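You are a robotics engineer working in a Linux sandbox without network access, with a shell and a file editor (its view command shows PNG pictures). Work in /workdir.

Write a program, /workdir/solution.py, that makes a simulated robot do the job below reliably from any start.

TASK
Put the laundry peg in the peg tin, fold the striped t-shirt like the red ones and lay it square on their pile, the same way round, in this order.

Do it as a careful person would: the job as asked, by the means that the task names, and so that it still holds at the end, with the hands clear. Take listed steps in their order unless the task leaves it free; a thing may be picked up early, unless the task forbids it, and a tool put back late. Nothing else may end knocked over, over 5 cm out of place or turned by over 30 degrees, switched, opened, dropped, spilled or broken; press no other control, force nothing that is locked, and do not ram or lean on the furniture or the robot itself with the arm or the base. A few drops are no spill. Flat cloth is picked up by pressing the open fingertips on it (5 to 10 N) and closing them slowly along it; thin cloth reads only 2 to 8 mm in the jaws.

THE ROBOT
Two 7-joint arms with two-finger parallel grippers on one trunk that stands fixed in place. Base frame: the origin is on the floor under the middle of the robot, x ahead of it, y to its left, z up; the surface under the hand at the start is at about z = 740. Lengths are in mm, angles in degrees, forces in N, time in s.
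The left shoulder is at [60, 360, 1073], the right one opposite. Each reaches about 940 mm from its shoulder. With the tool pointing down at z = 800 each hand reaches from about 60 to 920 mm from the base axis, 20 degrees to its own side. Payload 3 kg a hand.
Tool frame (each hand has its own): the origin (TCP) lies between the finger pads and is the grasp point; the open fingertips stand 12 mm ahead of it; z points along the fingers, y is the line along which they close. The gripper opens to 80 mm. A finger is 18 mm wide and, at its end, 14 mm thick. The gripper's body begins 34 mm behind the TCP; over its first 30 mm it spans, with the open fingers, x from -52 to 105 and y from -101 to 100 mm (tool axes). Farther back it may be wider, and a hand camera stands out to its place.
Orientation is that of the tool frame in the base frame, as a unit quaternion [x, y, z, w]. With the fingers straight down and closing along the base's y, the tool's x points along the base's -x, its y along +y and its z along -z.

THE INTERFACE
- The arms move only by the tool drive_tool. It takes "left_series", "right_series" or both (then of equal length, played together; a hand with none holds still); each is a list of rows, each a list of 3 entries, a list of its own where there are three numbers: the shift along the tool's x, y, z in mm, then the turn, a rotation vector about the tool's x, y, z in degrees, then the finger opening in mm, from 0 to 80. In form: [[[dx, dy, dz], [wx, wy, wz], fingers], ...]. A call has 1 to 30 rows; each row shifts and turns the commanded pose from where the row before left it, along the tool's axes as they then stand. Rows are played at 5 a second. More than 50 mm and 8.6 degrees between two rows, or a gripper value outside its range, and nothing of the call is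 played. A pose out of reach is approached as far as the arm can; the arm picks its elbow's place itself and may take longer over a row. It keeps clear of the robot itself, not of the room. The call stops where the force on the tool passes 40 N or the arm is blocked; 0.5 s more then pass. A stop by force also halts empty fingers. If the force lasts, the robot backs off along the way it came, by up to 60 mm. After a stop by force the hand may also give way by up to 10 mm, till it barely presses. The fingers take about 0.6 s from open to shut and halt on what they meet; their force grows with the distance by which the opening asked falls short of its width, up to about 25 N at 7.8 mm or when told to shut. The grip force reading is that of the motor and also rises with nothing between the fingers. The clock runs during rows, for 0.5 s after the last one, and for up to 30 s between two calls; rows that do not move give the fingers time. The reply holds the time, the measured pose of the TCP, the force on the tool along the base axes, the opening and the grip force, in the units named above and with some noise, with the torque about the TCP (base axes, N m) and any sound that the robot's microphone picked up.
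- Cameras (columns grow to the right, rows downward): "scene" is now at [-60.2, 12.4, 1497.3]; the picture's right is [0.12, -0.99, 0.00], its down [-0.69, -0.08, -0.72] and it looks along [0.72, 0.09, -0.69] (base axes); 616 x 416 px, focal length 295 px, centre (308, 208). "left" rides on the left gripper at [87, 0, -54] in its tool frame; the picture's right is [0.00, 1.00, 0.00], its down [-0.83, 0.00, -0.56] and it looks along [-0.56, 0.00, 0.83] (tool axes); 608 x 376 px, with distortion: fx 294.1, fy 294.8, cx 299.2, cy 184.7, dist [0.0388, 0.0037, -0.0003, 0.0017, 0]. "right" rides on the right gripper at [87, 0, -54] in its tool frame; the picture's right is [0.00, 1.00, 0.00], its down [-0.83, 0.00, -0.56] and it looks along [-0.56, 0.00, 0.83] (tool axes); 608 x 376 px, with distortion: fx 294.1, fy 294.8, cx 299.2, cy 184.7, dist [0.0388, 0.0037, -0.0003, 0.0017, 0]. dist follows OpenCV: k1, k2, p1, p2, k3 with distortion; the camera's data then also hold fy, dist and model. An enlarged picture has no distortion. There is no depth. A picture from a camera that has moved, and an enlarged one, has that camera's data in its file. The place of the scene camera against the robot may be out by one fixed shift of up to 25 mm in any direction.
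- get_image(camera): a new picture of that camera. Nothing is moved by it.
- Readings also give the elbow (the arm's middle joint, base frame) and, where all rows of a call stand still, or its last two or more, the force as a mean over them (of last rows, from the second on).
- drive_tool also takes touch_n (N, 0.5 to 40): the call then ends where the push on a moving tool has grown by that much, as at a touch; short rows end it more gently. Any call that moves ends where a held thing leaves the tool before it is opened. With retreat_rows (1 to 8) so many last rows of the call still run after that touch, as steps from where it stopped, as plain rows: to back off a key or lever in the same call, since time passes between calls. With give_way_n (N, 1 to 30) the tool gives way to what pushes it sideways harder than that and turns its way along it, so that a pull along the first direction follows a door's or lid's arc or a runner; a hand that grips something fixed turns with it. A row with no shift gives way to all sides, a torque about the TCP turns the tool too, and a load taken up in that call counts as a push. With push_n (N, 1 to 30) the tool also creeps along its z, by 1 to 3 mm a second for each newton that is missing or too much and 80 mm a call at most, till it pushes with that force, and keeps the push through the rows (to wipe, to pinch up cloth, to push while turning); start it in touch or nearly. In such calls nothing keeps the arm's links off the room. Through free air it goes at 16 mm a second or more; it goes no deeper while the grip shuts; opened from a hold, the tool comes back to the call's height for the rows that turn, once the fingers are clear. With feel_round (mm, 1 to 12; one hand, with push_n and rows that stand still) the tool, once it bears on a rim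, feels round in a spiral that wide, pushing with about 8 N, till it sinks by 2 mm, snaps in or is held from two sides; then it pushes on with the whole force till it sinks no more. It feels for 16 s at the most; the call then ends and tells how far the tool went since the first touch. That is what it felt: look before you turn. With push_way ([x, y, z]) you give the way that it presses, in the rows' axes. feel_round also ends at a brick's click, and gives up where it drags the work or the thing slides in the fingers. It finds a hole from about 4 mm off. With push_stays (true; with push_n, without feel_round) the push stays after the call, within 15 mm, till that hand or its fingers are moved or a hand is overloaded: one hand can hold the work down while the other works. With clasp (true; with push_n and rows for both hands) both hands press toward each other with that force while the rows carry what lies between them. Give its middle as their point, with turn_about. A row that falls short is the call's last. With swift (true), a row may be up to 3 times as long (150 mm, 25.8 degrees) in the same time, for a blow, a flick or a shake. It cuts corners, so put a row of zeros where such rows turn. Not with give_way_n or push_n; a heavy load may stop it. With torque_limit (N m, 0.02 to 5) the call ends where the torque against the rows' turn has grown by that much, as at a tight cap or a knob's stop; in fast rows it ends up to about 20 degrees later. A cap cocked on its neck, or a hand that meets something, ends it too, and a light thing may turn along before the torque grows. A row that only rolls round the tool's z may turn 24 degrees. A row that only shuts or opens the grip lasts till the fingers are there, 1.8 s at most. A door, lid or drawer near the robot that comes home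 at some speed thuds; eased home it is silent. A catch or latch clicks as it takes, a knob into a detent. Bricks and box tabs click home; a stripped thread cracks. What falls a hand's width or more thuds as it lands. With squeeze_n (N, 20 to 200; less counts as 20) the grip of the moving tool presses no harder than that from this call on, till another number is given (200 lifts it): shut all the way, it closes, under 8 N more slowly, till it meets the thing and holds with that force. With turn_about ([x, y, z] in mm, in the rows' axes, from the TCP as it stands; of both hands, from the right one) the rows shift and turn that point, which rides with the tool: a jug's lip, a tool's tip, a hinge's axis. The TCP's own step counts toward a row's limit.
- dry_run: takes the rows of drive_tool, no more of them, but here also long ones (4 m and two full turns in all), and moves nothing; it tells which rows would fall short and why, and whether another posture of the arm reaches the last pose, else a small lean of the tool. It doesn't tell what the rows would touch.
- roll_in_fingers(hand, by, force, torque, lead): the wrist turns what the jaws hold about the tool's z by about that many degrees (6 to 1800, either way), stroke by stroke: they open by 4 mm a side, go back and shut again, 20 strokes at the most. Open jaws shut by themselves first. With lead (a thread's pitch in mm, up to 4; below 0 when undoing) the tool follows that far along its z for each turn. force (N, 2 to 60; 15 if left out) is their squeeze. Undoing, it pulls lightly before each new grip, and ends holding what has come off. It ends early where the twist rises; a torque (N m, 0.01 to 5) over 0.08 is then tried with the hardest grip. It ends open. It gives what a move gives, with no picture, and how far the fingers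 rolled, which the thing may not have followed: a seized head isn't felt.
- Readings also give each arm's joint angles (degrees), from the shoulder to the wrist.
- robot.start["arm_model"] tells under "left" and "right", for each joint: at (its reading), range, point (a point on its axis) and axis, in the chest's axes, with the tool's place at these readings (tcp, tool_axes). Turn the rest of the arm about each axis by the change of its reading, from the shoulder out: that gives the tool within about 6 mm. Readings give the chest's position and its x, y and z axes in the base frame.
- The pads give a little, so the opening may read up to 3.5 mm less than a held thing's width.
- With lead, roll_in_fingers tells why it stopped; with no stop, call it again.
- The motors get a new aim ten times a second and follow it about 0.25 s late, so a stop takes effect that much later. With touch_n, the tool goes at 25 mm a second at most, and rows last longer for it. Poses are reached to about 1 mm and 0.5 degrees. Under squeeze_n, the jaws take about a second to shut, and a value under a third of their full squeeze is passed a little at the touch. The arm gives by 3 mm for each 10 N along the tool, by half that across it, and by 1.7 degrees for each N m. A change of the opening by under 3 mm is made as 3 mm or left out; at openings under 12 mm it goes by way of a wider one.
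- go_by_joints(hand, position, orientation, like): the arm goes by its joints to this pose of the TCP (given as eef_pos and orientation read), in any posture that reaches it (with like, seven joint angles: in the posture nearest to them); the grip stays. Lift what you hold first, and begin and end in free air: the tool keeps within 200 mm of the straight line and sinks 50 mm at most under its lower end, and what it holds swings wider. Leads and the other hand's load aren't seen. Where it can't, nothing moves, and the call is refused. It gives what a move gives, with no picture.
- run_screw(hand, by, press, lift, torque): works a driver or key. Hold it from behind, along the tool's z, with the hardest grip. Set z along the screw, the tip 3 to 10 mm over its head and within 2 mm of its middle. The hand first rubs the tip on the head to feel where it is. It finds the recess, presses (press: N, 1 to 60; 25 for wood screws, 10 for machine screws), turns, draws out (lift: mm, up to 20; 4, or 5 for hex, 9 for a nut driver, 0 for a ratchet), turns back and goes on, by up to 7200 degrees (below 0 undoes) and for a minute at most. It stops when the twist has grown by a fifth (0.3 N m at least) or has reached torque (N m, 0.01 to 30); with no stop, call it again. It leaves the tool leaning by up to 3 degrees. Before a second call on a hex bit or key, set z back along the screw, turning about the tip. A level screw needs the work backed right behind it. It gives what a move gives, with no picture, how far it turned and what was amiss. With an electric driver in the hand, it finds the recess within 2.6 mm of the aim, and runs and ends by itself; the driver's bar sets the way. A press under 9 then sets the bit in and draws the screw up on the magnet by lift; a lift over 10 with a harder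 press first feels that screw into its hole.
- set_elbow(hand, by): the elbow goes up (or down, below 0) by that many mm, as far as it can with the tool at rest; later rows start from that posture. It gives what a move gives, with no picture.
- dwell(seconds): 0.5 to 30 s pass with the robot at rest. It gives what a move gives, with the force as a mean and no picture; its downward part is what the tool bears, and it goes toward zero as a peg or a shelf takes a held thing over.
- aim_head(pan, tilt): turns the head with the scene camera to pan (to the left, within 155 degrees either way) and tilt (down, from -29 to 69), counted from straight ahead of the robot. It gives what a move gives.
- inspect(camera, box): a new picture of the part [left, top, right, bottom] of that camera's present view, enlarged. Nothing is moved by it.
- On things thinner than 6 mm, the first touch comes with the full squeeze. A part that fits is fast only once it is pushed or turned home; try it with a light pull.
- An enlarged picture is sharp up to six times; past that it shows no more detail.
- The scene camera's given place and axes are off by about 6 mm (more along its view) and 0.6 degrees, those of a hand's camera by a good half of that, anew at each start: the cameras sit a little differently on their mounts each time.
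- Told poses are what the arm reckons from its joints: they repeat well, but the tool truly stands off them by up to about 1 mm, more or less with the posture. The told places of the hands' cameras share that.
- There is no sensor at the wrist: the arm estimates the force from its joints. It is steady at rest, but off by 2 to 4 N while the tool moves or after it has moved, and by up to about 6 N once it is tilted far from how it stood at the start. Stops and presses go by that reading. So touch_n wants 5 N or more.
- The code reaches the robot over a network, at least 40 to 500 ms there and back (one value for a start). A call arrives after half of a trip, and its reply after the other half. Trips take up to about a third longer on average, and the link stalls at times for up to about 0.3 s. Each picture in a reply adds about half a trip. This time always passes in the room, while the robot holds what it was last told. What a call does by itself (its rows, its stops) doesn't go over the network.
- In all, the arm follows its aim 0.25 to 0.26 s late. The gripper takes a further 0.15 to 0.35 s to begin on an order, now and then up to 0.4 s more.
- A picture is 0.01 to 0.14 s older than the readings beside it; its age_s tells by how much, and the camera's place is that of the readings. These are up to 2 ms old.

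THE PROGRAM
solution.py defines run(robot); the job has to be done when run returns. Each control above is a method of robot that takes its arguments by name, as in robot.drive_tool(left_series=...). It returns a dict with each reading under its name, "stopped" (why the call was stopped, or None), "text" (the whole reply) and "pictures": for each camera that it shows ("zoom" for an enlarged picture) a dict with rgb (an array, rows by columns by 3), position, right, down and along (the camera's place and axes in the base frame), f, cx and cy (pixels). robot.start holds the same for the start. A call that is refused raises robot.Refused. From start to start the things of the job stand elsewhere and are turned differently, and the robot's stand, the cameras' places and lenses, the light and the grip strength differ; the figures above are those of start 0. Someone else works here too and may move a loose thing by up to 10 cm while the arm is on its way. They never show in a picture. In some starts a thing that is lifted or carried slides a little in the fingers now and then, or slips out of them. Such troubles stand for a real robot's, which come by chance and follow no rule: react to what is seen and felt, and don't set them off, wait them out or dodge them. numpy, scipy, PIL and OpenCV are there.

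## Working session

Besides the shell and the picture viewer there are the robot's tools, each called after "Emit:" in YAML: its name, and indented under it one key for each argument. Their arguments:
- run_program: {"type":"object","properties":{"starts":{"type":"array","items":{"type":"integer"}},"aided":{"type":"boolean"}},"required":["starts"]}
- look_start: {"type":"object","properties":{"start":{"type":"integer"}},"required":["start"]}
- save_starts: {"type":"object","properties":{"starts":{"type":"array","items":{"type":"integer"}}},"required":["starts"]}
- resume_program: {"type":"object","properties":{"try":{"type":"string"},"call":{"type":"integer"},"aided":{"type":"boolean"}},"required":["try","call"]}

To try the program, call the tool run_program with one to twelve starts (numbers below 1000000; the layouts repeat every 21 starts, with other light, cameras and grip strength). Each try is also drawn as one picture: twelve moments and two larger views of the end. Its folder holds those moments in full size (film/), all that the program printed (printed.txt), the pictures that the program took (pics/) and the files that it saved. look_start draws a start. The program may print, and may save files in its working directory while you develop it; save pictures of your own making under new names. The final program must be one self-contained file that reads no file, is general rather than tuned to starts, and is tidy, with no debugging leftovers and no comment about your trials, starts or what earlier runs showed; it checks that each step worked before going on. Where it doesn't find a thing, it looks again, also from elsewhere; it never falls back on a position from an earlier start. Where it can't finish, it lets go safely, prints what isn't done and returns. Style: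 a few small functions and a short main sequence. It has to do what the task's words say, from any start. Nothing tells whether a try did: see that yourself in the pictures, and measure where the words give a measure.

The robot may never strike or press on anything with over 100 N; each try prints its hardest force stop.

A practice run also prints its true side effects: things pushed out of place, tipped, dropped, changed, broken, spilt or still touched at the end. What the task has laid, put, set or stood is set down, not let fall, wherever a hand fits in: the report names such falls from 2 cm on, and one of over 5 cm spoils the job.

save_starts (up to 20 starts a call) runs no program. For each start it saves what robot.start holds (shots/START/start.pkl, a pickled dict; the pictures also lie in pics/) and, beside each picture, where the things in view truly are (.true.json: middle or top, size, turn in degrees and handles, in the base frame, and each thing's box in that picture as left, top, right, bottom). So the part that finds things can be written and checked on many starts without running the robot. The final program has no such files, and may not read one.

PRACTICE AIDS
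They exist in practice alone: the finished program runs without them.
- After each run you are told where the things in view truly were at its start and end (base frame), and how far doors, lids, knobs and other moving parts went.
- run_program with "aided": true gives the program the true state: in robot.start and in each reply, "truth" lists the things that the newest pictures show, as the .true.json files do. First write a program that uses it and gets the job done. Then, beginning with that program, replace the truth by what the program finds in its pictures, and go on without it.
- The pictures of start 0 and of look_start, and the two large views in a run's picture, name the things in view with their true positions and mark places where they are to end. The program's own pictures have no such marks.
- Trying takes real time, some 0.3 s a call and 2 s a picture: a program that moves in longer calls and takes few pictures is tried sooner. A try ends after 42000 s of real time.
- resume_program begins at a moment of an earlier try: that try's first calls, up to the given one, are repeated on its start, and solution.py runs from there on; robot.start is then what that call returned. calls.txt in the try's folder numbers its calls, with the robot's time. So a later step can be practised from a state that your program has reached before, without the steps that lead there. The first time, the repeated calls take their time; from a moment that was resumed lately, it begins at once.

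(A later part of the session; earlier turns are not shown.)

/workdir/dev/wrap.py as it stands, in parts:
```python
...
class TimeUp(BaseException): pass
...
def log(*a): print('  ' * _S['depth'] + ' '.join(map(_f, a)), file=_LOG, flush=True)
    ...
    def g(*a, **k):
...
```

```bash
cd /workdir && grep -n -B14 -A22 "SHORT right 249" runs/034_start92/log.txt | grep -v truth | cut -c1-270; python3 dev/story.py runs/034_start92 runs/034_start90 runs/034_start100 runs/034_start99 runs/034_start88| cut -c1-120
```

```text
99-  > hang_taut . .
100-    #51 t92.9 r1340 L[670,10,1211] F[-3,0,1] w4.6 g4 q[33,26,-4,64,2,85,-61] R[669,-296,1215] F[1,0,0] w2.1 g32 q[7,10,-1,85,0,85,-84] 
101-    #52 t95.6 r1416 touch_n L[670,49,1212] F[-2,-3,1] w3.0 g32 q[30,23,-5,68,2,86,-64] R[669,-334,1215] F[-1,3,0] w2.1 g32 q[4,9,-2,86,0,85,-87] stopped in row 5 (left hand): the force on the tool changed by as much as was asked; the commanded pose now lies on the r
103-      view v15_hang_taut
104-  < hang_taut Hang(span 383 mis 0.31 [[215, 265], [-129, 170]] depth 222 front False)
105-  < next_grip (left,[142.7, 215.0],[-10.5, 16.0])
106-  > regrip . . Hang(span 383 mis 0.31 [[215, 265], [-129, 170]] depth 222 front False) left [142.7, 215.0] [-10.5, 16.0]
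107-    #54 t100.3 r1548 L[766,39,826] F[-3,-2,1] w3.0 g31 q[26,60,-2,61,2,59,-67] R[766,-320,827] F[-1,1,1] w2.1 g32 q[4,45,0,88,0,47,-87] 
108-    #55 t102.7 r1627 R[766,-319,886] F[0,0,0] w29.9 g0 q[3,40,0,88,0,52,-87] 
109-    #56 t104.4 r1687 swift R[629,-109,1013] F[-1,-1,2] w80.0 g0 q[23,18,3,103,-10,63,-60] 
111-      view v16_regrip
112-    #58 t106.1 r1744 swift R[628,-108,1008] F[0,0,0] w31.5 g0 q[23,18,3,103,-10,63,-58] 
113:    SHORT right 249 53 [599.8, -81.6, 762.0]  row 1 (row 1: the arm would meet the other arm; short by 42.0 mm and 12.0 degrees)
114-    #59 t108.6 r1839 push_n R[628,-111,992] F[0,-1,2] w0.0 g25 q[23,19,3,104,-10,61,-58] 
115-    #60 t109.8 r1892 seconds 
116-    #61 t111.2 r1955 swift R[628,-111,992] F[0,-1,2] w42.3 g0 q[23,19,3,104,-10,61,-58] 
117-    SHORT right 233 53 [599.8, -81.6, 762.0]  row 1 (row 1: the arm would meet the other arm; short by 53.0 mm and 13.0 degrees)
118-    #62 t114.2 r2179 push_n R[628,-112,981] F[-1,1,1] w0.0 g25 q[23,19,3,105,-10,60,-57] 
119-    #63 t115.4 r2234 seconds 
120-    !  regrip the fingers took no cloth
121-  #64 t117.1 r2356 R[628,-112,1051] F[0,1,0] w28.1 g0 q[22,15,4,100,-9,68,-59] 
122-  > take_far_corner . . left
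123-    #65 t121.6 r2653 swift L[654,-200,1300] F[-2,1,1] w3.0 g33 q[41,28,4,63,-2,44,-46] R[471,-520,1019] F[0,-1,0] w79.8 g0 q[-2,-16,-19,143,-6,52,-62] 
124-    #66 t125.5 r2856 L[655,130,885] F[-2,-1,1] w3.0 g32 q[21,28,0,108,-1,44,-68] 
125-    #67 t127.4 r2964 swift R[655,-203,1012] F[0,-1,0] w79.8 g0 q[17,16,0,105,-9,62,-69] 
127-      view v17_take_far_corner
128-    #69 t129.4 r3065 swift R[653,-221,763] F[0,-2,1] w32.0 g0 q[12,39,1,112,-1,29,-76] 
129-    #70 t136.3 r3309 push_n R[654,-221,755] F[-1,-1,7] w4.1 g4 q[12,40,1,112,-1,28,-76] 
130-  > hang_taut . .
131-    #71 t139.9 r3422 L[670,43,1215] F[-2,0,0] w3.0 g32 q[24,25,4,64,-2,89,-62] R[671,-325,1212] F[0,-1,0] w4.1 g4 q[3,10,0,85,0,86,-86] 
132-    #72 t143.6 r3522 touch_n L[669,108,1215] F[-2,0,0] w3.0 g32 q[20,19,3,72,-1,88,-67] R[670,-390,1214] F[1,0,0] w0.0 g25 q[-1,10,-2,85,0,85,-93] stopped in row 8 (left hand): the force on the tool changed by as much as was asked; the commanded pose now lies on the
133-    !  hang_taut it slipped out of the fingers
134-  #73 t145.1 r3567 R[670,-390,1284] F[0,0,0] w28.1 g0 q[-1,13,-2,70,1,97,-93] 
135-  > take_far_corner . . left
===== runs/034_start92
  #38/56 pinch_corner .
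  #44/70 take_far_corner right
  #52/96 v15 383 0.31 [[215,265],[-129,170]] d222 b 3.0/32 2.1/32
  #52/96 regrip keep  left 
  #63/115 !!!! regrip the fingers took no cloth 
  #64/117 take_far_corner left
  #72/144 !!!! hang_taut it slipped out of the fingers 3.0/32 0.0/25
  #73/145 take_far_corner left
  #81/165 v19 485 0.32 [[217,257],[-255,299]] d278 b 2.8/32 3.5/31
  #81/165 regrip keep  left 
  #90/188 v21 474 0.60 [[172,287],[-123,6]] d264 F 2.8/31 4.8/8
  #92/190 take_far_corner right
  #100/214 v23 551 0.39 [[209,340],[-111,12]] d250 F 2.3/3 4.8/8
  #100/214 regrip keep  right 
  #109/233 v25 366 0.29 [[113,360],[106,24]] d362 b 1.8/32 4.8/7
  #109/233 LAY False
  #114/245 v26 flatness 0.50
  #114/245 v26 near_crease (Lie([599.0,-321.8],91.4),8.60)
  #123/263 v27 297 0.16 [[203,315],[166,43]] d418 F 3.5/13 2.3/32
  #123/263 LAY True
  #128/277 v28 flatness 0.78
  #128/277 v28 near_crease (Lie([609.4,-383.8],91.0),8.04)
  #128/277 v28 lies_true False
  #133/289 v29 381 0.20 [[166,372],[118,-6]] d446 b 2.8/10 2.3/32
  #133/289 LAY True
  #138/302 v30 flatness 0.84
  #138/302 v30 near_crease (Lie([593.9,-337.5],89.5),4.28)
  #143/316 v31 387 0.14 [[187,365],[154,0]] d404 F 3.0/32 2.3/32
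  #143/316 LAY True
  #148/328 v32 flatness 0.64
  #148/328 v32 near_crease (Lie([609.1,-327.1],91.8),1.99)
  #148/328 v32 lies_true True
  #153/340 fold_in_half .
  #154/342 v33 outline_of ([609.0,-105.7],393.19,164.55,94.65)
  #162/360 lay_on_pile .
  #163/364 v34 outline_of ([598.0,-21.4],218.18,169.04,94.97)
  #165/367 v35 find_pile ([770.0,-605.5],229,189,33.02)
  #172/382 v36 find_pile ([648.0,-311.9],229,189,9.66)
  #174/385 carry_to_pile [..]
  #174/385 v37 outline_of ([597.8,-20.0],216.29,163.63,94.67)
  #197/432 v40 outline_of ([653.4,-308.2],249.29,173.28,9.46)
  #197/432 v40 overhang 16.34
  #203/458 v41 find_pile ([779.3,-606.2],229,189,30.70)
===== runs/034_start90
  #11/17 pinch_corner .
  #38/67 v13 find_pile ([755.1,-358.3],229,189,-14.62)
  #46/81 v14 find_pile ([757.1,-453.7],229,189,9.66)
  #46/81 pinch_corner .
  #52/93 take_far_corner right
  #60/116 v17 467 0.30 [[253,340],[-73,12]] d334 F 3.4/24 2.7/17
  #60/116 regrip keep  right 
  #69/138 v19 364 0.29 [[178,360],[49,12]] d404 b 1.7/24 2.7/17
  #69/138 regrip keep  left 
  #78/162 v21 539 0.29 [[229,346],[-160,-6]] d292 b 1.7/24 1.7/24
  #78/162 regrip keep  right 
  #87/188 v23 389 0.31 [[149,396],[155,0]] d418 F 2.0/24 1.7/24
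  #87/188 LAY False
  #92/202 v24 flatness 0.31
  #92/202 v24 near_crease (Lie([644.5,-256.1],86.5),5.57)
  #100/222 v25 339 0.18 [[193,329],[166,0]] d446 b 2.4/5 3.1/24
  #100/222 LAY True
  #105/237 v26 flatness 0.57
  #105/237 v26 near_crease (Lie([633.3,-248.8],85.8),7.27)
  #110/250 v27 325 0.14 [[199,329],[166,6]] d418 F 4.4/24 2.4/24
  #110/250 LAY True
  #115/264 v28 flatness 0.63
  #115/264 v28 near_crease (Lie([641.3,-239.3],87.5),5.22)
  #115/264 v28 lies_true False
  #120/276 v29 330 0.17 [[197,321],[137,-6]] d446 b 3.1/9 3.4/24
  #120/276 LAY True
  #125/290 v30 flatness 0.73
  #125/290 v30 near_crease (Lie([635.9,-246.6],85.7),7.95)
  #130/303 v31 361 0.12 [[199,365],[166,6]] d432 F 3.4/24 2.4/24
  #130/303 LAY True
  #135/317 v32 flatness 0.67
  #135/317 v32 near_crease (Lie([649.0,-234.4],89.7),2.03)
  #135/317 v32 lies_true True
  #140/330 fold_in_half .
  #141/332 v33 outline_of ([643.8,-4.3],388.75,152.52,97.59)
  #141/332 !!!! fold_in_half the sides are not folded neatly 79.6/0 79.9/0
  #141/332 let_go .
  #145/339 v34 covers_pile False
  #147/341 v35 find_pile ([757.4,-453.6],229,189,9.66)
  #147/341 pinch_corner .
  #153/357 take_far_corner right
  #161/379 !!!! hang_taut stopped in row 9 (right hand): the held thing left the to 2.7/24 0.7/0
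  #162/381 take_far_corner left
  #170/403 v39 515 0.32 [[166,0],[-155,337]] d250 b 2.7/24 3.7/24
  #170/403 regrip keep  right 
  #179/428 v41 371 0.21 [[205,347],[-173,349]] d362 F 3.1/23 3.7/24
  #179/428 regrip keep  left 
  #188/453 v43 501 0.28 [[187,365],[-153,52]] d292 b 3.1/24 3.4/3
  #188/453 regrip keep  right 
  #197/479 !!!! hang_taut it slipped out of the fingers 4.8/2 0.0/19
  #198/481 take_far_corner left
  #206/504 v46 502 0.31 [[143,390],[-105,18]] d250 b 2.4/24 4.1/25
  #206/504 regrip keep  right 
  #214/524 !!!! hang_taut stopped in row 4 (left hand): the held thing left the too 0.0/19 4.1/24
  #215/526 take_far_corner right
  #223/554 v49 538 0.31 [[253,346],[-92,-6]] d306 F 4.1/4 3.7/24
  #223/554 regrip keep  right 
===== runs/034_start100
  #32/44 pinch_corner .
  #38/54 take_far_corner right
  #46/76 v13 415 0.37 [[253,310],[-128,195]] d250 b 3.0/39 2.7/39
  #46/76 regrip keep  left 
  #55/98 v15 389 0.23 [[178,378],[155,18]] d404 F 3.0/39 2.3/40
  #55/98 LAY False
  #60/111 v16 flatness 0.83
  #60/111 v16 near_crease (Lie([611.5,-257.5],83.5),7.35)
  #67/123 !!!! pinch_far_side the fingers took no cloth 
  #68/125 take_far_corner right
  #76/147 v18 512 0.21 [[108,387],[-154,30]] d222 b 3.8/39 2.3/39
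  #76/147 regrip keep  left 
  #85/166 v20 429 0.19 [[18,421],[-123,12]] d264 b 3.8/39 2.3/40
  #85/166 regrip keep  right 
  #94/185 v22 535 0.42 [[181,347],[-136,20]] d222 b 2.3/39 2.3/39
  #94/185 regrip keep  right 
  #103/204 v24 379 0.16 [[167,339],[125,18]] d362 F 3.0/39 2.3/39
  #103/204 LAY False
  #108/216 v25 flatness 0.95
  #108/216 v25 near_crease (Lie([640.7,-232.1],93.1),9.57)
  #113/228 v26 379 0.14 [[215,340],[154,0]] d432 b 2.7/9 2.3/39
  #113/228 LAY True
  #118/241 v27 flatness 1
  #118/241 v27 near_crease (Lie([617.8,-250.9],88.4),2.42)
  #123/252 v28 362 0.13 [[193,341],[166,6]] d432 F 2.3/39 2.3/38
  #123/252 LAY True
  #128/265 v29 flatness 1
  #128/265 v29 near_crease (Lie([614.1,-251.0],88.2),4.27)
  #128/265 v29 lies_true True
  #133/278 fold_in_half .
  #134/280 v30 outline_of ([618.2,-27.0],416,160,90)
  #134/280 !!!! fold_in_half the sides are not folded neatly 80.2/0 79.8/0
  #134/280 let_go .
  #138/286 v31 covers_pile False
  #140/288 v32 find_pile ([775.7,-456.7],229,189,9.87)
  #140/288 pinch_corner .
  #146/298 take_far_corner right
  #154/320 v35 505 0.44 [[166,12],[-81,372]] d194 b 3.4/40 2.3/29
  #156/322 take_far_corner left
  #164/345 v37 499 0.39 [[166,12],[-81,372]] d194 b 3.0/39 4.6/39
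  #164/345 regrip keep  left 
  #173/362 v39 293 0.37 [[253,310],[-42,371]] d432 b 3.0/39 2.3/39
  #173/362 regrip keep  left 
  #182/389 v41 525 0.39 [[166,24],[-175,329]] d222 b 3.0/40 4.2/7
  #182/389 regrip keep  right 
  #191/409 v43 391 0.21 [[184,342],[-212,304]] d334 F 2.7/39 4.2/7
  #191/409 regrip keep  left 
  #200/432 v45 527 0.40 [[169,359],[-142,26]] d236 b 2.7/39 3.4/5
  #200/432 regrip keep  right 
  #209/450 v47 373 0.18 [[205,341],[149,6]] d404 F 1.9/40 3.8/5
  #209/450 LAY False
  #214/466 v48 flatness 1
  #214/466 v48 near_crease (Lie([630.9,-240.7],90.4),12.49)
  #219/477 v49 388 0.14 [[205,365],[160,6]] d404 b 3.4/12 2.3/39
  #219/477 LAY True
  #224/490 v50 flatness 0.63
  #224/490 v50 near_crease (Lie([629.6,-223.2],89.8),3.38)
===== runs/034_start99
  #38/50 pinch_corner .
  #47/66 take_far_corner right
  #55/84 v15 378 0.41 [[203,322],[-152,195]] d292 b 4.3/13 4.3/22
  #55/84 regrip keep  left 
  #64/106 v17 354 0.20 [[160,366],[166,18]] d348 F 4.3/13 4.0/3
  #64/106 LAY False
  #69/119 v18 flatness 0.64
  #69/119 v18 near_crease (Lie([607.3,-237.5],86.2),35.17)
  #75/131 v19 384 0.20 [[197,352],[166,-6]] d446 b 3.8/6 2.5/21
  #75/131 LAY True
  #80/144 v20 flatness 0.83
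  #80/144 v20 near_crease (Lie([600.1,-253.5],88.7),3.75)
  #86/156 v21 381 0.18 [[205,365],[166,-6]] d432 F 2.7/21 2.7/21
  #86/156 LAY True
  #91/170 v22 flatness 0.89
  #91/170 v22 near_crease (Lie([604.8,-240.6],90.2),3.96)
  #91/170 v22 lies_true True
  #96/180 fold_in_half .
  #97/182 v23 outline_of ([601.4,-26.6],411.12,162.39,91.99)
  #97/182 !!!! fold_in_half the sides are not folded neatly 79.9/0 79.9/0
  #97/182 let_go .
  #101/189 v24 covers_pile False
  #103/191 v25 find_pile ([788.6,-438.6],229,189,12.01)
  #103/191 pinch_corner .
  #109/200 take_far_corner right
  #117/224 v28 495 0.36 [[166,6],[-99,402]] d250 b 2.9/9 3.8/21
  #117/224 regrip keep  left 
  #126/248 !!!! hang_taut stopped in row 4 (right hand): the held thing left the to 2.9/8 0.0/16
  #127/249 take_far_corner left
  #135/275 v31 557 0.32 [[154,-6],[-242,338]] d292 b 2.5/8 4.5/3
  #135/275 regrip keep  right 
  #144/298 !!!! hang_taut stopped in row 7 (left hand): the held thing left the too 0.0/17 4.3/3
  #145/299 take_far_corner right
  #153/325 !!!! hang_taut it slipped out of the fingers 4.7/5 0.0/17
  #154/326 take_far_corner left
  #162/352 !!!! hang_taut stopped in row 6 (right hand): the held thing left the to 4.7/6 0.0/17
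  #163/354 take_far_corner left
  #171/378 !!!! hang_taut stopped in row 6 (right hand): the held thing left the to 4.5/4 0.0/17
  #172/380 take_far_corner left
  #180/404 !!!! hang_taut it slipped out of the fingers 4.3/5 0.0/16
  #181/405 take_far_corner left
  #189/427 v38 531 0.56 [[166,-6],[-155,337]] d236 b 4.3/5 3.2/21
  #191/430 take_far_corner right
  #199/456 v40 527 0.30 [[166,0],[-140,400]] d250 b 3.2/21 3.2/21
  #199/456 regrip keep  right 
===== runs/034_start88
  #46/58 pinch_corner .
  #52/67 take_far_corner right
  #60/89 v16 439 0.33 [[253,310],[-147,176]] d250 b 2.5/41 2.5/41
  #60/89 regrip keep  left 
  #69/111 v18 360 0.25 [[199,365],[149,18]] d390 F 2.5/41 3.9/5
  #69/111 LAY False
  #74/123 v19 flatness 0.75
  #74/123 v19 near_crease (Lie([589.5,-270.1],76.3),36.93)
  #79/135 v20 356 0.15 [[187,365],[149,18]] d446 b 3.7/10 2.5/41
  #79/135 LAY True
  #84/148 v21 flatness 0.93
  #84/148 v21 near_crease (Lie([607.6,-248.2],87.1),3.06)
  #92/165 v22 359 0.13 [[215,340],[166,0]] d446 F 2.3/9 2.8/41
  #92/165 LAY True
  #97/177 v23 flatness 1
  #97/177 v23 near_crease (Lie([617.9,-251.9],89.8),2.30)
  #97/177 v23 lies_true True
  #102/188 fold_in_half .
  #103/190 v24 outline_of ([612.2,-40.1],420.57,178.65,90.33)
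  #111/207 lay_on_pile .
  #112/209 v25 outline_of ([618.8,66.1],212.11,184.22,94.40)
  #114/212 v26 find_pile ([682.7,-458.8],229,189,10.20)
  #122/224 v27 find_pile ([636.6,-241.5],229,189,9.46)
  #124/226 carry_to_pile [..]
  #124/226 v28 outline_of ([620.3,63.4],208.57,180.31,92.25)
  #158/287 v33 outline_of ([638.9,-246.6],231.36,186.40,6.84)
  #158/287 v33 overhang 12.05
  #168/315 v34 find_pile ([692.1,-384.1],229,189,-1.10)
```

```bash
cd /workdir && cat > dev/t_slip.py <<'E'
import sys,glob,re,numpy as np
rows=[]
for d in sorted(glob.glob('runs/028_start*')+glob.glob('runs/034_start*')):
    L=[l.strip() for l in open(d+'/log.txt')]; last=''; 
    gmax=max(int(g) for g in re.findall(r' g(\d+)',' '.join(L)))
    for i,l in enumerate(L):
        m=re.match(r'> (take_far_corner|regrip|pinch_far_side)',l)
        if m: last=m[1]
        if l.startswith('> hang_taut'):
            calls=[]; j=i+1
            while j<len(L) and not re.match(r'(<|!) +hang_taut',L[j]): 
                if L[j].startswith('#'): calls.append(L[j])
                j+=1
            if j>=len(L) or not calls: continue
            P=lambda s:[(np.array([int(x),int(y),int(z)]),[int(a) for a in F.split(',')],float(w),int(g)) for x,y,z,F,w,g in re.findall(r'[LR]\[(-?\d+),(-?\d+),(\d+)\] F\[([^]]*)\] w([\d.]+) g(\d+)',s)]
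            a,b=P(calls[0]),P(calls[-1]); slip=L[j].startswith('!') and 'not in view' not in L[j]
            rows.append((d[5:],last,slip,len(calls),round(np.linalg.norm(b[0][0]-b[1][0])),[(x[2],x[3]) for x in a],[(x[2],x[3]) for x in b],[x[1][1] for x in b],gmax))
for r in rows:
    if r[2]: print(*r)
for k in('take_far_corner','regrip','pinch_far_side'):
    for lo,hi in((0,26),(26,33),(33,99)):
        R=[r for r in rows if r[1]==k and lo<=r[8]<hi]; print(k,lo,hi,len(R),sum(r[2] for r in R))
print('ok spans',sorted(r[4] for r in rows if not r[2] and r[4]>440))
E
python3 dev/t_slip.py
```

```text
028_start66 regrip True 2 407 [(3.7, 4), (2.5, 25)] [(0.0, 19), (2.5, 24)] [1, 1] 25
034_start101 take_far_corner True 2 530 [(4.8, 4), (2.6, 4)] [(4.8, 4), (0.0, 26)] [1, -2] 34
034_start85 regrip True 2 322 [(4.3, 4), (3.4, 25)] [(0.0, 19), (3.4, 24)] [-1, 0] 25
034_start85 regrip True 2 366 [(3.0, 24), (4.2, 3)] [(3.0, 24), (0.0, 19)] [-2, 1] 25
034_start85 regrip True 2 464 [(3.9, 4), (3.1, 24)] [(0.0, 19), (3.1, 24)] [-2, 1] 25
034_start85 regrip True 2 562 [(2.9, 24), (4.2, 2)] [(2.9, 24), (0.0, 18)] [-1, 1] 25
034_start89 regrip True 2 549 [(3.9, 5), (3.1, 14)] [(2.6, 0), (3.1, 14)] [0, 0] 39
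034_start90 take_far_corner True 2 544 [(2.7, 24), (2.4, 5)] [(2.7, 24), (0.7, 0)] [0, -1] 25
034_start90 regrip True 2 404 [(5.1, 4), (3.4, 3)] [(4.8, 2), (0.0, 19)] [0, -2] 25
034_start90 regrip True 1 300 [(0.0, 19), (4.1, 24)] [(0.0, 19), (4.1, 24)] [0, -3] 25
034_start91 take_far_corner True 2 447 [(4.5, 31), (2.7, 6)] [(4.5, 32), (0.9, 0)] [0, 1] 32
034_start91 take_far_corner True 2 534 [(2.9, 31), (4.4, 3)] [(2.9, 31), (0.0, 24)] [-1, 0] 32
034_start92 take_far_corner True 2 498 [(3.0, 32), (4.1, 4)] [(3.0, 32), (0.0, 25)] [0, 0] 33
034_start96 take_far_corner True 2 477 [(4.6, 4), (2.7, 19)] [(0.0, 23), (2.7, 19)] [1, 1] 29
034_start97 regrip True 2 329 [(3.9, 4), (2.4, 29)] [(0.0, 22), (2.4, 29)] [1, 2] 30
034_start99 regrip True 2 343 [(2.9, 9), (4.3, 2)] [(2.9, 8), (0.0, 16)] [1, 1] 22
034_start99 regrip True 2 495 [(4.1, 4), (4.5, 3)] [(0.0, 17), (4.3, 3)] [0, 0] 22
034_start99 take_far_corner True 2 554 [(5.0, 6), (4.1, 3)] [(4.7, 5), (0.0, 17)] [1, -1] 22
034_start99 take_far_corner True 2 560 [(4.7, 5), (4.0, 3)] [(4.7, 6), (0.0, 17)] [0, 0] 22
034_start99 take_far_corner True 2 560 [(4.5, 4), (4.1, 2)] [(4.5, 4), (0.0, 17)] [0, 0] 22
034_start99 take_far_corner True 2 551 [(4.5, 5), (4.1, 3)] [(4.3, 5), (0.0, 16)] [0, 0] 22
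take_far_corner 0 26 24 5
take_far_corner 26 33 21 3
take_far_corner 33 99 42 2
regrip 0 26 20 9
regrip 26 33 21 1
regrip 33 99 46 1
pinch_far_side 0 26 15 0
pinch_far_side 26 33 24 0
pinch_far_side 33 99 52 0
ok spans [443, 443, 451, 452, 456, 461, 467, 467, 470, 473, 474, 474, 478, 479, 480, 480, 481, 482, 486, 490, 494, 495, 495, 498, 498, 499, 500, 501, 502, 503, 503, 504, 505, 506, 509, 510, 512, 513, 514, 515, 515, 517, 517, 521, 525, 525, 526, 526, 526, 527, 527, 528, 529, 531, 533, 535, 536, 536, 537, 539, 540, 543, 544, 548, 549, 551, 554, 556, 557]
```

```bash
cd /workdir; wc -l src/*.py; cat src/a_head.py; cat dev/build.sh; cat dev/x.py
```

```text
   56 src/a_head.py
  339 src/b_see.py
  214 src/c_move.py
  666 src/d_job.py
 1275 total
"""Put the peg in the tin, then fold the striped t-shirt and lay it on the pile of red ones.

Lengths are in mm and angles in degrees, in the robot's base frame. Places on the shirt are
given as (u, v): u across from its centre line, v from the hem toward the collar. The shirt is
folded lying across the table with its collar to the left, so u grows away from the robot.
"""
from collections import namedtuple

import cv2
import numpy as np
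from scipy.spatial.transform import Rotation

TABLE = 740.0                      # height of the table top
TIPS = 12.0                        # the fingertips stand this far ahead of the TCP
SIDE = {'left': 1, 'right': -1}
OTHER = {'left': 'right', 'right': 'left'}
CAMERA = np.array([87.0, 0.0, -54.0])
HALF_OUTLINE = [(0, 0), (160, 0), (158, 252), (203, 246), (247, 325), (147, 385), (45, 424), (0, 412)]
OUTLINE = np.array(HALF_OUTLINE + [(-u, v) for u, v in HALF_OUTLINE[-2:0:-1]], float)
LENGTH, YOKE = 424.0, 320.0        # the shirt is plain from the yoke to the collar
CORNERS = {'hem': np.array([160.0, 0.0]), 'sleeve': np.array([247.0, 325.0])}
POINTING = {'hem': np.array([0.707, -0.707]), 'sleeve': np.array([0.975, 0.222])}
FOLDED = (229.0, 189.0)            # length and width of a folded shirt
PILE_TOP = TABLE + 42
GRIPS = {'hem': np.array([137.0, 18.0]), 'sleeve': np.array([175.0, 348.0])}      # where one side is held
PARTS = {'left': 'sleeve', 'right': 'hem'}
CREASE = 90.0                      # the u at which the sides are folded in
APART = 150.0                      # how near to each other the hands can work
MISFIT = 0.43                      # a picture of the hanging shirt that is explained worse isn't trusted
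PATIENCE = 1100.0                  # seconds after which nothing is begun anew


class Trouble(Exception):
    """A step did not work."""


class Slip(Trouble):
    """A hand that should hold something is empty."""


def unit(v):
    return np.asarray(v, float) / (np.linalg.norm(v) + 1e-9)


def heading(v):
    return np.degrees(np.arctan2(v[1], v[0]))


def way(angle):
    return np.array([np.cos(np.radians(angle)), np.sin(np.radians(angle))])


def wrap(angle, period=360):
    return (angle + period / 2) % period - period / 2


#!/bin/bash
# usage: build.sh [final | extra.py]
cd /workdir
if [ "$1" = final ]; then cat src/[a-z]_*.py > solution.py; else cat src/[a-z]_*.py dev/names.py $1 dev/wrap.py > solution.py; fi
python3 -m py_compile solution.py

import os, time
_N = int(os.getcwd().split('start')[-1].split('_')[0]) if 'start' in os.getcwd() else 0
REAL = 12000
def snap(arms, corners, name):
    cv2.imwrite(f"v{_S['n']:02d}z_{name}{_S['calls']}.png", arms.scene(corners)['rgb'][..., ::-1])
_carry = Arms.carry
def _peeking(self, paths, **options):
    r = _carry(self, paths, **options)
    if _S.get('where') in ('carry_to_pile', 'fold_in_half'):
        p = self.now('right').place
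        snap(self, [p + [0, y, z] for y in (-180, 330) for z in (-300, 60)], 'peek')
    return r
Arms.carry = _peeking
_fold_in_half = fold_in_half
def fold_in_half(*a):
    global REAL
    REAL = max(REAL, min(15600, time.time() - _T0 + 4800))
    return _fold_in_half(*a)
def reds():
    return [(np.round(t['centre'][:2]).astype(int).tolist(), int(wrap(t['yaw'] + 90, 180))) for t in _S['truth'] or [] if t['name'].startswith('folded')]
_look_at_pile = look_at_pile
def look_at_pile(*a):
    r = _look_at_pile(*a); log('reds', str(reds())); return r
_fold_and_stack = fold_and_stack
def fold_and_stack(arms, table):
    _fold_and_stack(arms, table)
    print('JOB DONE at', _S['t'], np.round(np.hstack(table.home)), reds())
    packet_on_pile(arms, table)
```

```bash
cd /workdir; cat src/b_see.py
```

```text
# ---------------------------------------------------------------- seeing

def project(picture, points):
    d = np.asarray(points, float) - picture['position']
    depth = np.maximum(d @ picture['along'], 1.0)
    x, y = d @ picture['right'] / depth, d @ picture['down'] / depth
    if 'dist' in picture:
        k1, k2, p1, p2, _ = picture['dist']
        r2 = x * x + y * y
        gain = 1 + k1 * r2 + k2 * r2 * r2
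        x, y = (x * gain + 2 * p1 * x * y + p2 * (r2 + 2 * x * x),
                y * gain + p1 * (r2 + 2 * y * y) + 2 * p2 * x * y)
    return picture['cx'] + picture['f'] * x, picture['cy'] + picture.get('fy', picture['f']) * y


def disc(size):
    return cv2.getStructuringElement(cv2.MORPH_ELLIPSE, (size, size))


def morph(mask, how, size):
    return cv2.morphologyEx(mask.astype(np.uint8), how, disc(size)) > 0


def blur(image, sigma):
    return cv2.GaussianBlur(image.astype(np.float32), (0, 0), sigma)


def distance_to(view, mask):
    return np.minimum(cv2.distanceTransform((~mask).astype(np.uint8), cv2.DIST_L2, 3), 9999) * view.res


class View:
    """A picture redrawn on a level plane (or on an upright one, with x as the height), and its colours."""

    def __init__(self, picture, low, high, level, res=2.0, upright=False):
        self.low, self.res, self.level, self.eye = np.array(low, float), res, level, np.array(picture['position'])
        self.x, self.y = np.meshgrid(np.arange(low[0], high[0], res), np.arange(low[1], high[1], res), indexing='ij')
        plane = [self.x, self.y, np.full_like(self.x, level)]
        col, row = project(picture, np.stack(plane[::-1] if upright else plane, -1))
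        rows, cols = picture['rgb'].shape[:2]
        self.seen = (col > 1) & (col < cols - 2) & (row > 1) & (row < rows - 2)
        if 'dist' in picture:
            self.seen &= (row < 258) | (np.abs(col - 300) < 70)       # the open fingers hide the rest
        self.rgb = cv2.remap(picture['rgb'], col.astype(np.float32), row.astype(np.float32), cv2.INTER_LINEAR)
        bright = np.log(blur(self.rgb, 1.2 / res) + 4)
        red, blue = bright[..., 0] - bright[..., 1], bright[..., 2] - bright[..., 1]
        wood = self.seen & (blue < -0.3) & (red < 0.33)
        if wood.sum() < 200:
            raise Trouble('the table is not in view')
        red, blue = red - np.median(red[wood]), blue - np.median(blue[wood])
        self.light = bright[..., 1]
        self.table = self.seen & (blue < 0.12) & (np.abs(red) < 0.12)
        self.red = self.seen & (blue > 0.2) & (red > 0.3)
        self.top = self.seen & self.hull(morph(self.table | self.red, cv2.MORPH_OPEN, self.size(24)))
        x, y = self.points(self.top | morph(self.table, cv2.MORPH_OPEN, self.size(14))).T
        near = upright | ((self.x < x.max() + 60) & (self.y > y.min() - 60) & (self.y < y.max() + 60))
        self.cloth = self.seen & near & (blue > 0.29) & (red < -0.045) & (red > -0.42)
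        self.blue = self.top & (blue > 0.5) & (red < -0.42)
        self.beige = self.top & (blue > 0.14) & (blue < 0.42) & (red > -0.07) & (red < 0.13)

    def hull(self, mask):
        corners = [cv2.findNonZero(blob.astype(np.uint8)) for blob in self.blobs(mask, 6000)]
        if not corners:
            raise Trouble('the table is not in view')
        return cv2.fillConvexPoly(np.zeros(mask.shape, np.uint8), cv2.convexHull(np.vstack(corners)), 1) > 0

    def points(self, mask):
        return np.stack([self.x[mask], self.y[mask]], -1)

    def pixels(self, points):
        return (np.asarray(points) - self.low) / self.res

    def at(self, image, points):
        index = np.clip(np.rint(self.pixels(points)).astype(int), 0, np.array(image.shape[:2]) - 1)
        return image[index[..., 0], index[..., 1]]

    def footprint(self, mask, below):
        """What is left of a thick thing's mask without its sides, which reach this far below the view's level."""
        gain = (self.eye[2] - self.level) / (self.eye[2] - self.level + below)
        return mask & self.at(mask, self.eye[:2] + gain * (np.stack([self.x, self.y], -1) - self.eye[:2]))

    def size(self, mm):
        return int(mm / self.res) // 2 * 2 + 1

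    def blobs(self, mask, least):
        """The mask's connected parts of at least this area, the largest first, with their holes filled."""
        contours, _ = cv2.findContours(mask.astype(np.uint8), cv2.RETR_EXTERNAL, cv2.CHAIN_APPROX_SIMPLE)
        contours = sorted(contours, key=cv2.contourArea, reverse=True)
        return [cv2.drawContours(np.zeros(mask.shape, np.uint8), [c], -1, 1, -1) > 0
                for c in contours if cv2.contourArea(c) * self.res ** 2 >= least]

    def shirt(self, allowed=True):
        mask = self.cloth & allowed & ~morph(self.blue, cv2.MORPH_DILATE, self.size(8))
        mask = morph(morph(mask, cv2.MORPH_CLOSE, self.size(6)), cv2.MORPH_OPEN, self.size(10))
        stripes = np.abs(self.stripes(mask)) > 0.5
        found = [b for b in self.blobs(mask, 1500) if (b & stripes).sum() > 0.15 * b.sum()]
        if not found:
            raise Trouble('the striped t-shirt is not in view')
        return found[0]

    def stripes(self, mask):
        """Per pixel a complex number: 0 on plain cloth, else of size 1 at twice the heading across the stripes."""
        inner = morph(mask, cv2.MORPH_ERODE, self.size(10))
        along_x, along_y = np.gradient(blur(self.light, 2 / self.res), self.res)
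        twice = inner * (along_x + 1j * along_y) ** 2
        sigma = 9 / self.res
        mean = (blur(twice.real, sigma) + 1j * blur(twice.imag, sigma)) / (blur(inner, sigma) + 0.05)
        return mask * mean / np.maximum(np.abs(mean), 0.0008)


Box = namedtuple('Box', 'centre length width angle')


def box_round(points):
    """The smallest rectangle round the points; angle is the heading of its long side."""
    centre, (a, b), angle = cv2.minAreaRect(points.astype(np.float32))
    return Box(np.array(centre), max(a, b), min(a, b), wrap(angle if a >= b else angle + 90, 180))


def larger_things(view):
    return morph(view.cloth & ~view.beige, cv2.MORPH_OPEN, view.size(14)) | view.red | view.blue


def find_peg(view):
    mask = view.beige & ~morph(larger_things(view), cv2.MORPH_DILATE, view.size(8))
    mask = morph(morph(mask, cv2.MORPH_CLOSE, view.size(7)), cv2.MORPH_OPEN, view.size(7))
    for blob in view.blobs(mask, 400):
        box = box_round(view.points(blob))
        rim = morph(blob, cv2.MORPH_DILATE, view.size(24)) & ~morph(blob, cv2.MORPH_DILATE, view.size(10))
        if 55 < box.length < 115 and box.width < 42 and view.table[rim & view.top].mean() > 0.5:
            return box
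    return None


def find_box(view, mask, length, width):
    """The patch of this colour that has about this size."""
    for blob in view.blobs(morph(mask, cv2.MORPH_CLOSE, view.size(8)), 0.5 * length * width):
        box = box_round(view.points(blob))
        if box.length < length + 90 and box.width < width + 90:
            return box
    return None


def find_edge(view):
    """How far ahead the table begins."""
    return float(np.percentile([view.x[column.argmax(), 0] for column in view.top.T if column.any()], 30))


class Lie:
    """How the flat shirt lies: where its hem's middle is and which way its collar points."""

    def __init__(self, origin, angle):
        self.origin, self.angle = np.array(origin, float), angle
        self.axes = np.array([way(angle - 90), way(angle)])

    def place(self, own):
        return self.origin + np.asarray(own, float) @ self.axes

    def own(self, points):
        return (np.asarray(points) - self.origin) @ self.axes.T


def along_outline(corners, step=6.0):
    """Points along a chain of corners, and the unit normals there."""
    points, normals = [], []
    for a, b in zip(corners, corners[1:]):
        a, b = np.array(a, float), np.array(b, float)
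        for share in np.arange(step / 2, np.linalg.norm(b - a), step):
            points.append(a + share * unit(b - a))
            normals.append(unit([b[1] - a[1], a[0] - b[0]]))
    return np.array(points), np.array(normals)


def rim_of(view, mask):
    """The mask's outline, where it is really seen against something else."""
    hidden = morph(~view.top, cv2.MORPH_DILATE, 5)
    return mask & ~morph(mask, cv2.MORPH_ERODE, 3) & ~hidden


def corner_lie(points, lie, part):
    """How the shirt lies, judging by its far hem corner or sleeve tip alone; lie is a rough guess."""
    out = POINTING[part] @ lie.axes
    tip = points[np.argmax(points @ out)]
    inner = points[np.linalg.norm(points - tip, axis=1) < 70].mean(0)
    angle = lie.angle + np.clip(wrap(heading(tip - inner) - heading(out)), -25, 25)
    return Lie(tip + 3 * out - Lie((0, 0), angle).place(CORNERS[part]), angle)


def flatness(view, mask, lies):
    """How much of the far half's outline is where it should be, going by its two corners."""
    own = np.array(list(CORNERS.values()))
    seen = np.array([lies[part].place(corner) for part, corner in zip(CORNERS, own)])
    angle = 90 + heading(seen[1] - seen[0]) - heading(own[1] - own[0])
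    lie = Lie(seen.mean(0) - Lie((0, 0), angle).place(own.mean(0)), wrap(angle))
    outline = lie.place(along_outline(HALF_OUTLINE[:-1])[0])
    return np.mean(view.at(distance_to(view, rim_of(view, mask)), outline) < 14)


def side_edge(own, rows, side):
    """How far these (u, v) reach to one side, in each row."""
    return np.array([(side * own[np.abs(own[:, 1] - row) < 5, 0]).max(initial=0) for row in rows])


def near_crease(points, guess):
    """How the shirt lies, judging by its folded near side, and by how much that crease is crooked."""
    rows = np.arange(40, 390, 20)
    edge = side_edge(guess.own(points), rows, -1)
    line = np.polyfit(rows, edge, 1)
    hem, collar = (guess.place([CREASE + 3 - np.polyval(line, row), row]) for row in (0, LENGTH))
    lie = Lie(hem, heading(collar - hem))
    u, v = lie.own(points).T
    start = np.percentile(v[u < 20], 0.7)
    return Lie(lie.place([0, start]), lie.angle), np.abs(np.polyval(line, rows) - edge).max()


def neck_offset(own):
    """The u at which the top edge of these (u, v) looks most like a collar between two shoulders."""
    top, across = own[own[:, 1] > YOKE, ::-1], np.arange(-70, 72, 4.0)
    shape = np.interp(np.abs(across), [0, 30, 45, 147], [416, 418, 424, 385])

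    def misfit(shift):
        gaps = side_edge(top, across + shift, 1) - shape
        return np.abs(gaps - np.polyval(np.polyfit(across, gaps, 1), across)).mean()
    return min(range(-40, 41, 4), key=misfit)


def outline_of(points, angle):
    """The rectangle round the partly folded shirt, whose length runs about this way."""
    lie = Lie((0, 0), angle + wrap(box_round(points).angle - angle, 90))
    low, high = np.percentile(lie.own(points), [0.3, 99.7], axis=0)
    return Box(lie.place((low + high) / 2), *(high - low)[::-1], lie.angle)


def bulge(points, box):
    """The most by which a part of the folded shirt sticks out of one of its sides."""
    own, rows = Lie(box.centre, box.angle).own(points), np.arange(15 - box.length / 2, box.length / 2 - 25, 8)
    return max(edge.max() - np.median(edge) for edge in (side_edge(own, rows, side) for side in (1, -1)))


def sticking_out(own):
    """Where these (u, v) stick out most at the pile's sides: the side, the row, how far they reach and how far they should."""
    rows, found = np.arange(-100, 105, 10), []
    for side in (1, -1):
        edge = side_edge(own, rows, side)
        weights = np.maximum(edge - edge.max() + 8, 0) * (np.abs(rows - rows[edge.argmax()]) < 45)
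        line = np.clip(np.percentile(edge, 30), FOLDED[1] / 2 - 8, FOLDED[1] / 2 + 8)
        found.append((side, np.clip(np.average(rows, weights=weights), -80, 80), edge.max(), line))
    return max(found, key=lambda spot: spot[2] - spot[3])


def collar_heading(view, box):
    """Which end of the pile has the collar: its seam is dark and its neck is cut in."""
    u, v = Lie(box.centre, box.angle).own(np.stack([view.x, view.y], -1)).transpose(2, 0, 1)
    dark = np.maximum(0, blur(view.light, 7) - blur(view.light, 1))
    signs = [dark[(np.abs(u) < 40) & (np.abs(end * v - 58) < 24)].mean()
             + 0.02 * np.mean(~view.red[(np.abs(u) < 30) & (np.abs(end * v - box.length / 2 + 8) < 5)]) for end in (1, -1)]
    return wrap(box.angle + 180 * (signs[1] > signs[0]))


def overhang(packet, pile):
    """The most by which a corner of the folded shirt's outline is off the pile's edges."""
    signs = np.array([(1, 1), (1, -1), (-1, 1), (-1, -1)]) / 2
    corners = Lie(packet.centre, packet.angle).place(signs * [packet.width, packet.length])
    return np.abs(Lie(pile.centre, pile.angle).own(corners) - signs * FOLDED[::-1]).max()


def shows_heart(view, mask):
    return any(blob.sum() * view.res ** 2 < 2500 for blob in view.blobs(view.red & mask, 100))


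def farthest_tip(points, direction, inset=40, near=None):
    """A place to pinch just inside the part that reaches farthest in this direction, near a given place if any."""
    reach = points @ unit(direction)
    if near is not None:
        gaps = points - near
        reach -= 0.008 * (gaps @ way(heading(direction) + 90)) ** 2 + 999 * (np.linalg.norm(gaps, axis=1) > 110)
    return points[np.linalg.norm(points - points[np.argmax(reach)], axis=1) < inset].mean(0)


def pattern_at(own):
    """What the shirt has at these (u, v): 0 nothing, 1 stripes, 2 plain cloth."""
    pattern = cv2.fillPoly(np.zeros((400, 400), np.uint8), [np.rint(OUTLINE[:, ::-1] / 5 + 200).astype(np.int32)], 1)
    index = np.clip(np.rint(own / 5 + 200).astype(int), 0, 399)
    return pattern[index[..., 0], index[..., 1]] * (1 + (own[..., 1] > YOKE))


class Hang:
    """The shirt as it hangs taut between the hands, doubled over the line from one grip to the other.

    Places on it are (s, d): s from the left hand toward the right one, d down from that line.
    """

    def __init__(self, view, left, span):
        mask, self.span = view.shirt(), span
        self.grid = np.stack(np.meshgrid(np.arange(10, span, 14.0), np.arange(40, 450, 14.0)), -1).reshape(-1, 2)
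        pixels = left[[2, 1]] - self.grid[:, ::-1]
        self.stripes = view.at(view.stripes(mask), pixels)
        self.filled = view.at(mask, pixels)
        self.seen = self.filled & (view.at(view.top, pixels) | (np.abs(self.stripes) > 0.6))      # the wall is plain too
        self.front = shows_heart(view, mask)
        rim, normals = along_outline(np.vstack([OUTLINE, OUTLINE[:1]]), 25)
        spots = np.vstack([rim - 12 * normals, (rim - 55 * normals)[::2]])
        pairs = np.array([(a, b) for a in spots[spots[:, 0] > 0] for b in spots])
        nudges = (np.indices((3, 3, 3, 3)).reshape(4, -1).T - 1).reshape(-1, 2, 2)
        for step in (12, 6, 0):
            pairs = pairs[np.abs(np.linalg.norm(pairs[:, 0] - pairs[:, 1], axis=1) - min(0.93 * span, 490)) < 35]
            misfits = self.misfits(pairs)
            pairs = (pairs[np.argsort(misfits)[:5], None] + step * nudges).reshape(-1, 2, 2)
        self.misfit, self.ends = misfits.min(), pairs[0]
        self.grips = dict(zip(SIDE, self.ends))
        self.depth = self.grid[self.seen, 1].max()

    def own(self, ends, places, side):
        """The (u, v) that hang at these places, on one side of the line."""
        start, run = ends[..., 0, None, :], ends[..., 1, None, :] - ends[..., 0, None, :]
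        across = side * run[..., ::-1] * [1, -1] * self.span / (run ** 2).sum(-1, keepdims=True)
        return start + places[:, :1] / self.span * run + places[:, 1:] * across

    def misfits(self, pairs):
        """For each pair of grips, the share of the picture that it doesn't explain."""
        kinds, costs = [], []
        for side in (1, -1):
            kinds.append(pattern_at(self.own(pairs, self.grid, side)))
            run = (pairs[:, 1] - pairs[:, 0]) @ [-side, 1j]
            expected = (kinds[-1] == 1) * (run / np.abs(run))[:, None] ** 2
            costs.append(np.where(self.filled, 0.5 * np.abs(self.stripes - expected), 0.7))
        totals = [np.where(kinds[a] > 0, costs[a], np.where(kinds[b] > 0, costs[b], self.seen)).sum(1)
                  for a, b in ((0, 1), (1, 0))]
        return np.minimum(*totals) / max(self.seen.sum(), 1)

    def place(self, own):
        run = self.ends[1] - self.ends[0]
        across, along = Lie(self.ends[0], heading(run)).own(own)
        stretch = self.span / np.linalg.norm(run)
        return np.array([along * stretch, abs(across) / stretch])

    def layers(self, places):
        return sum((pattern_at(self.own(self.ends, places, side)) > 0).astype(int) for side in (1, -1))
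```

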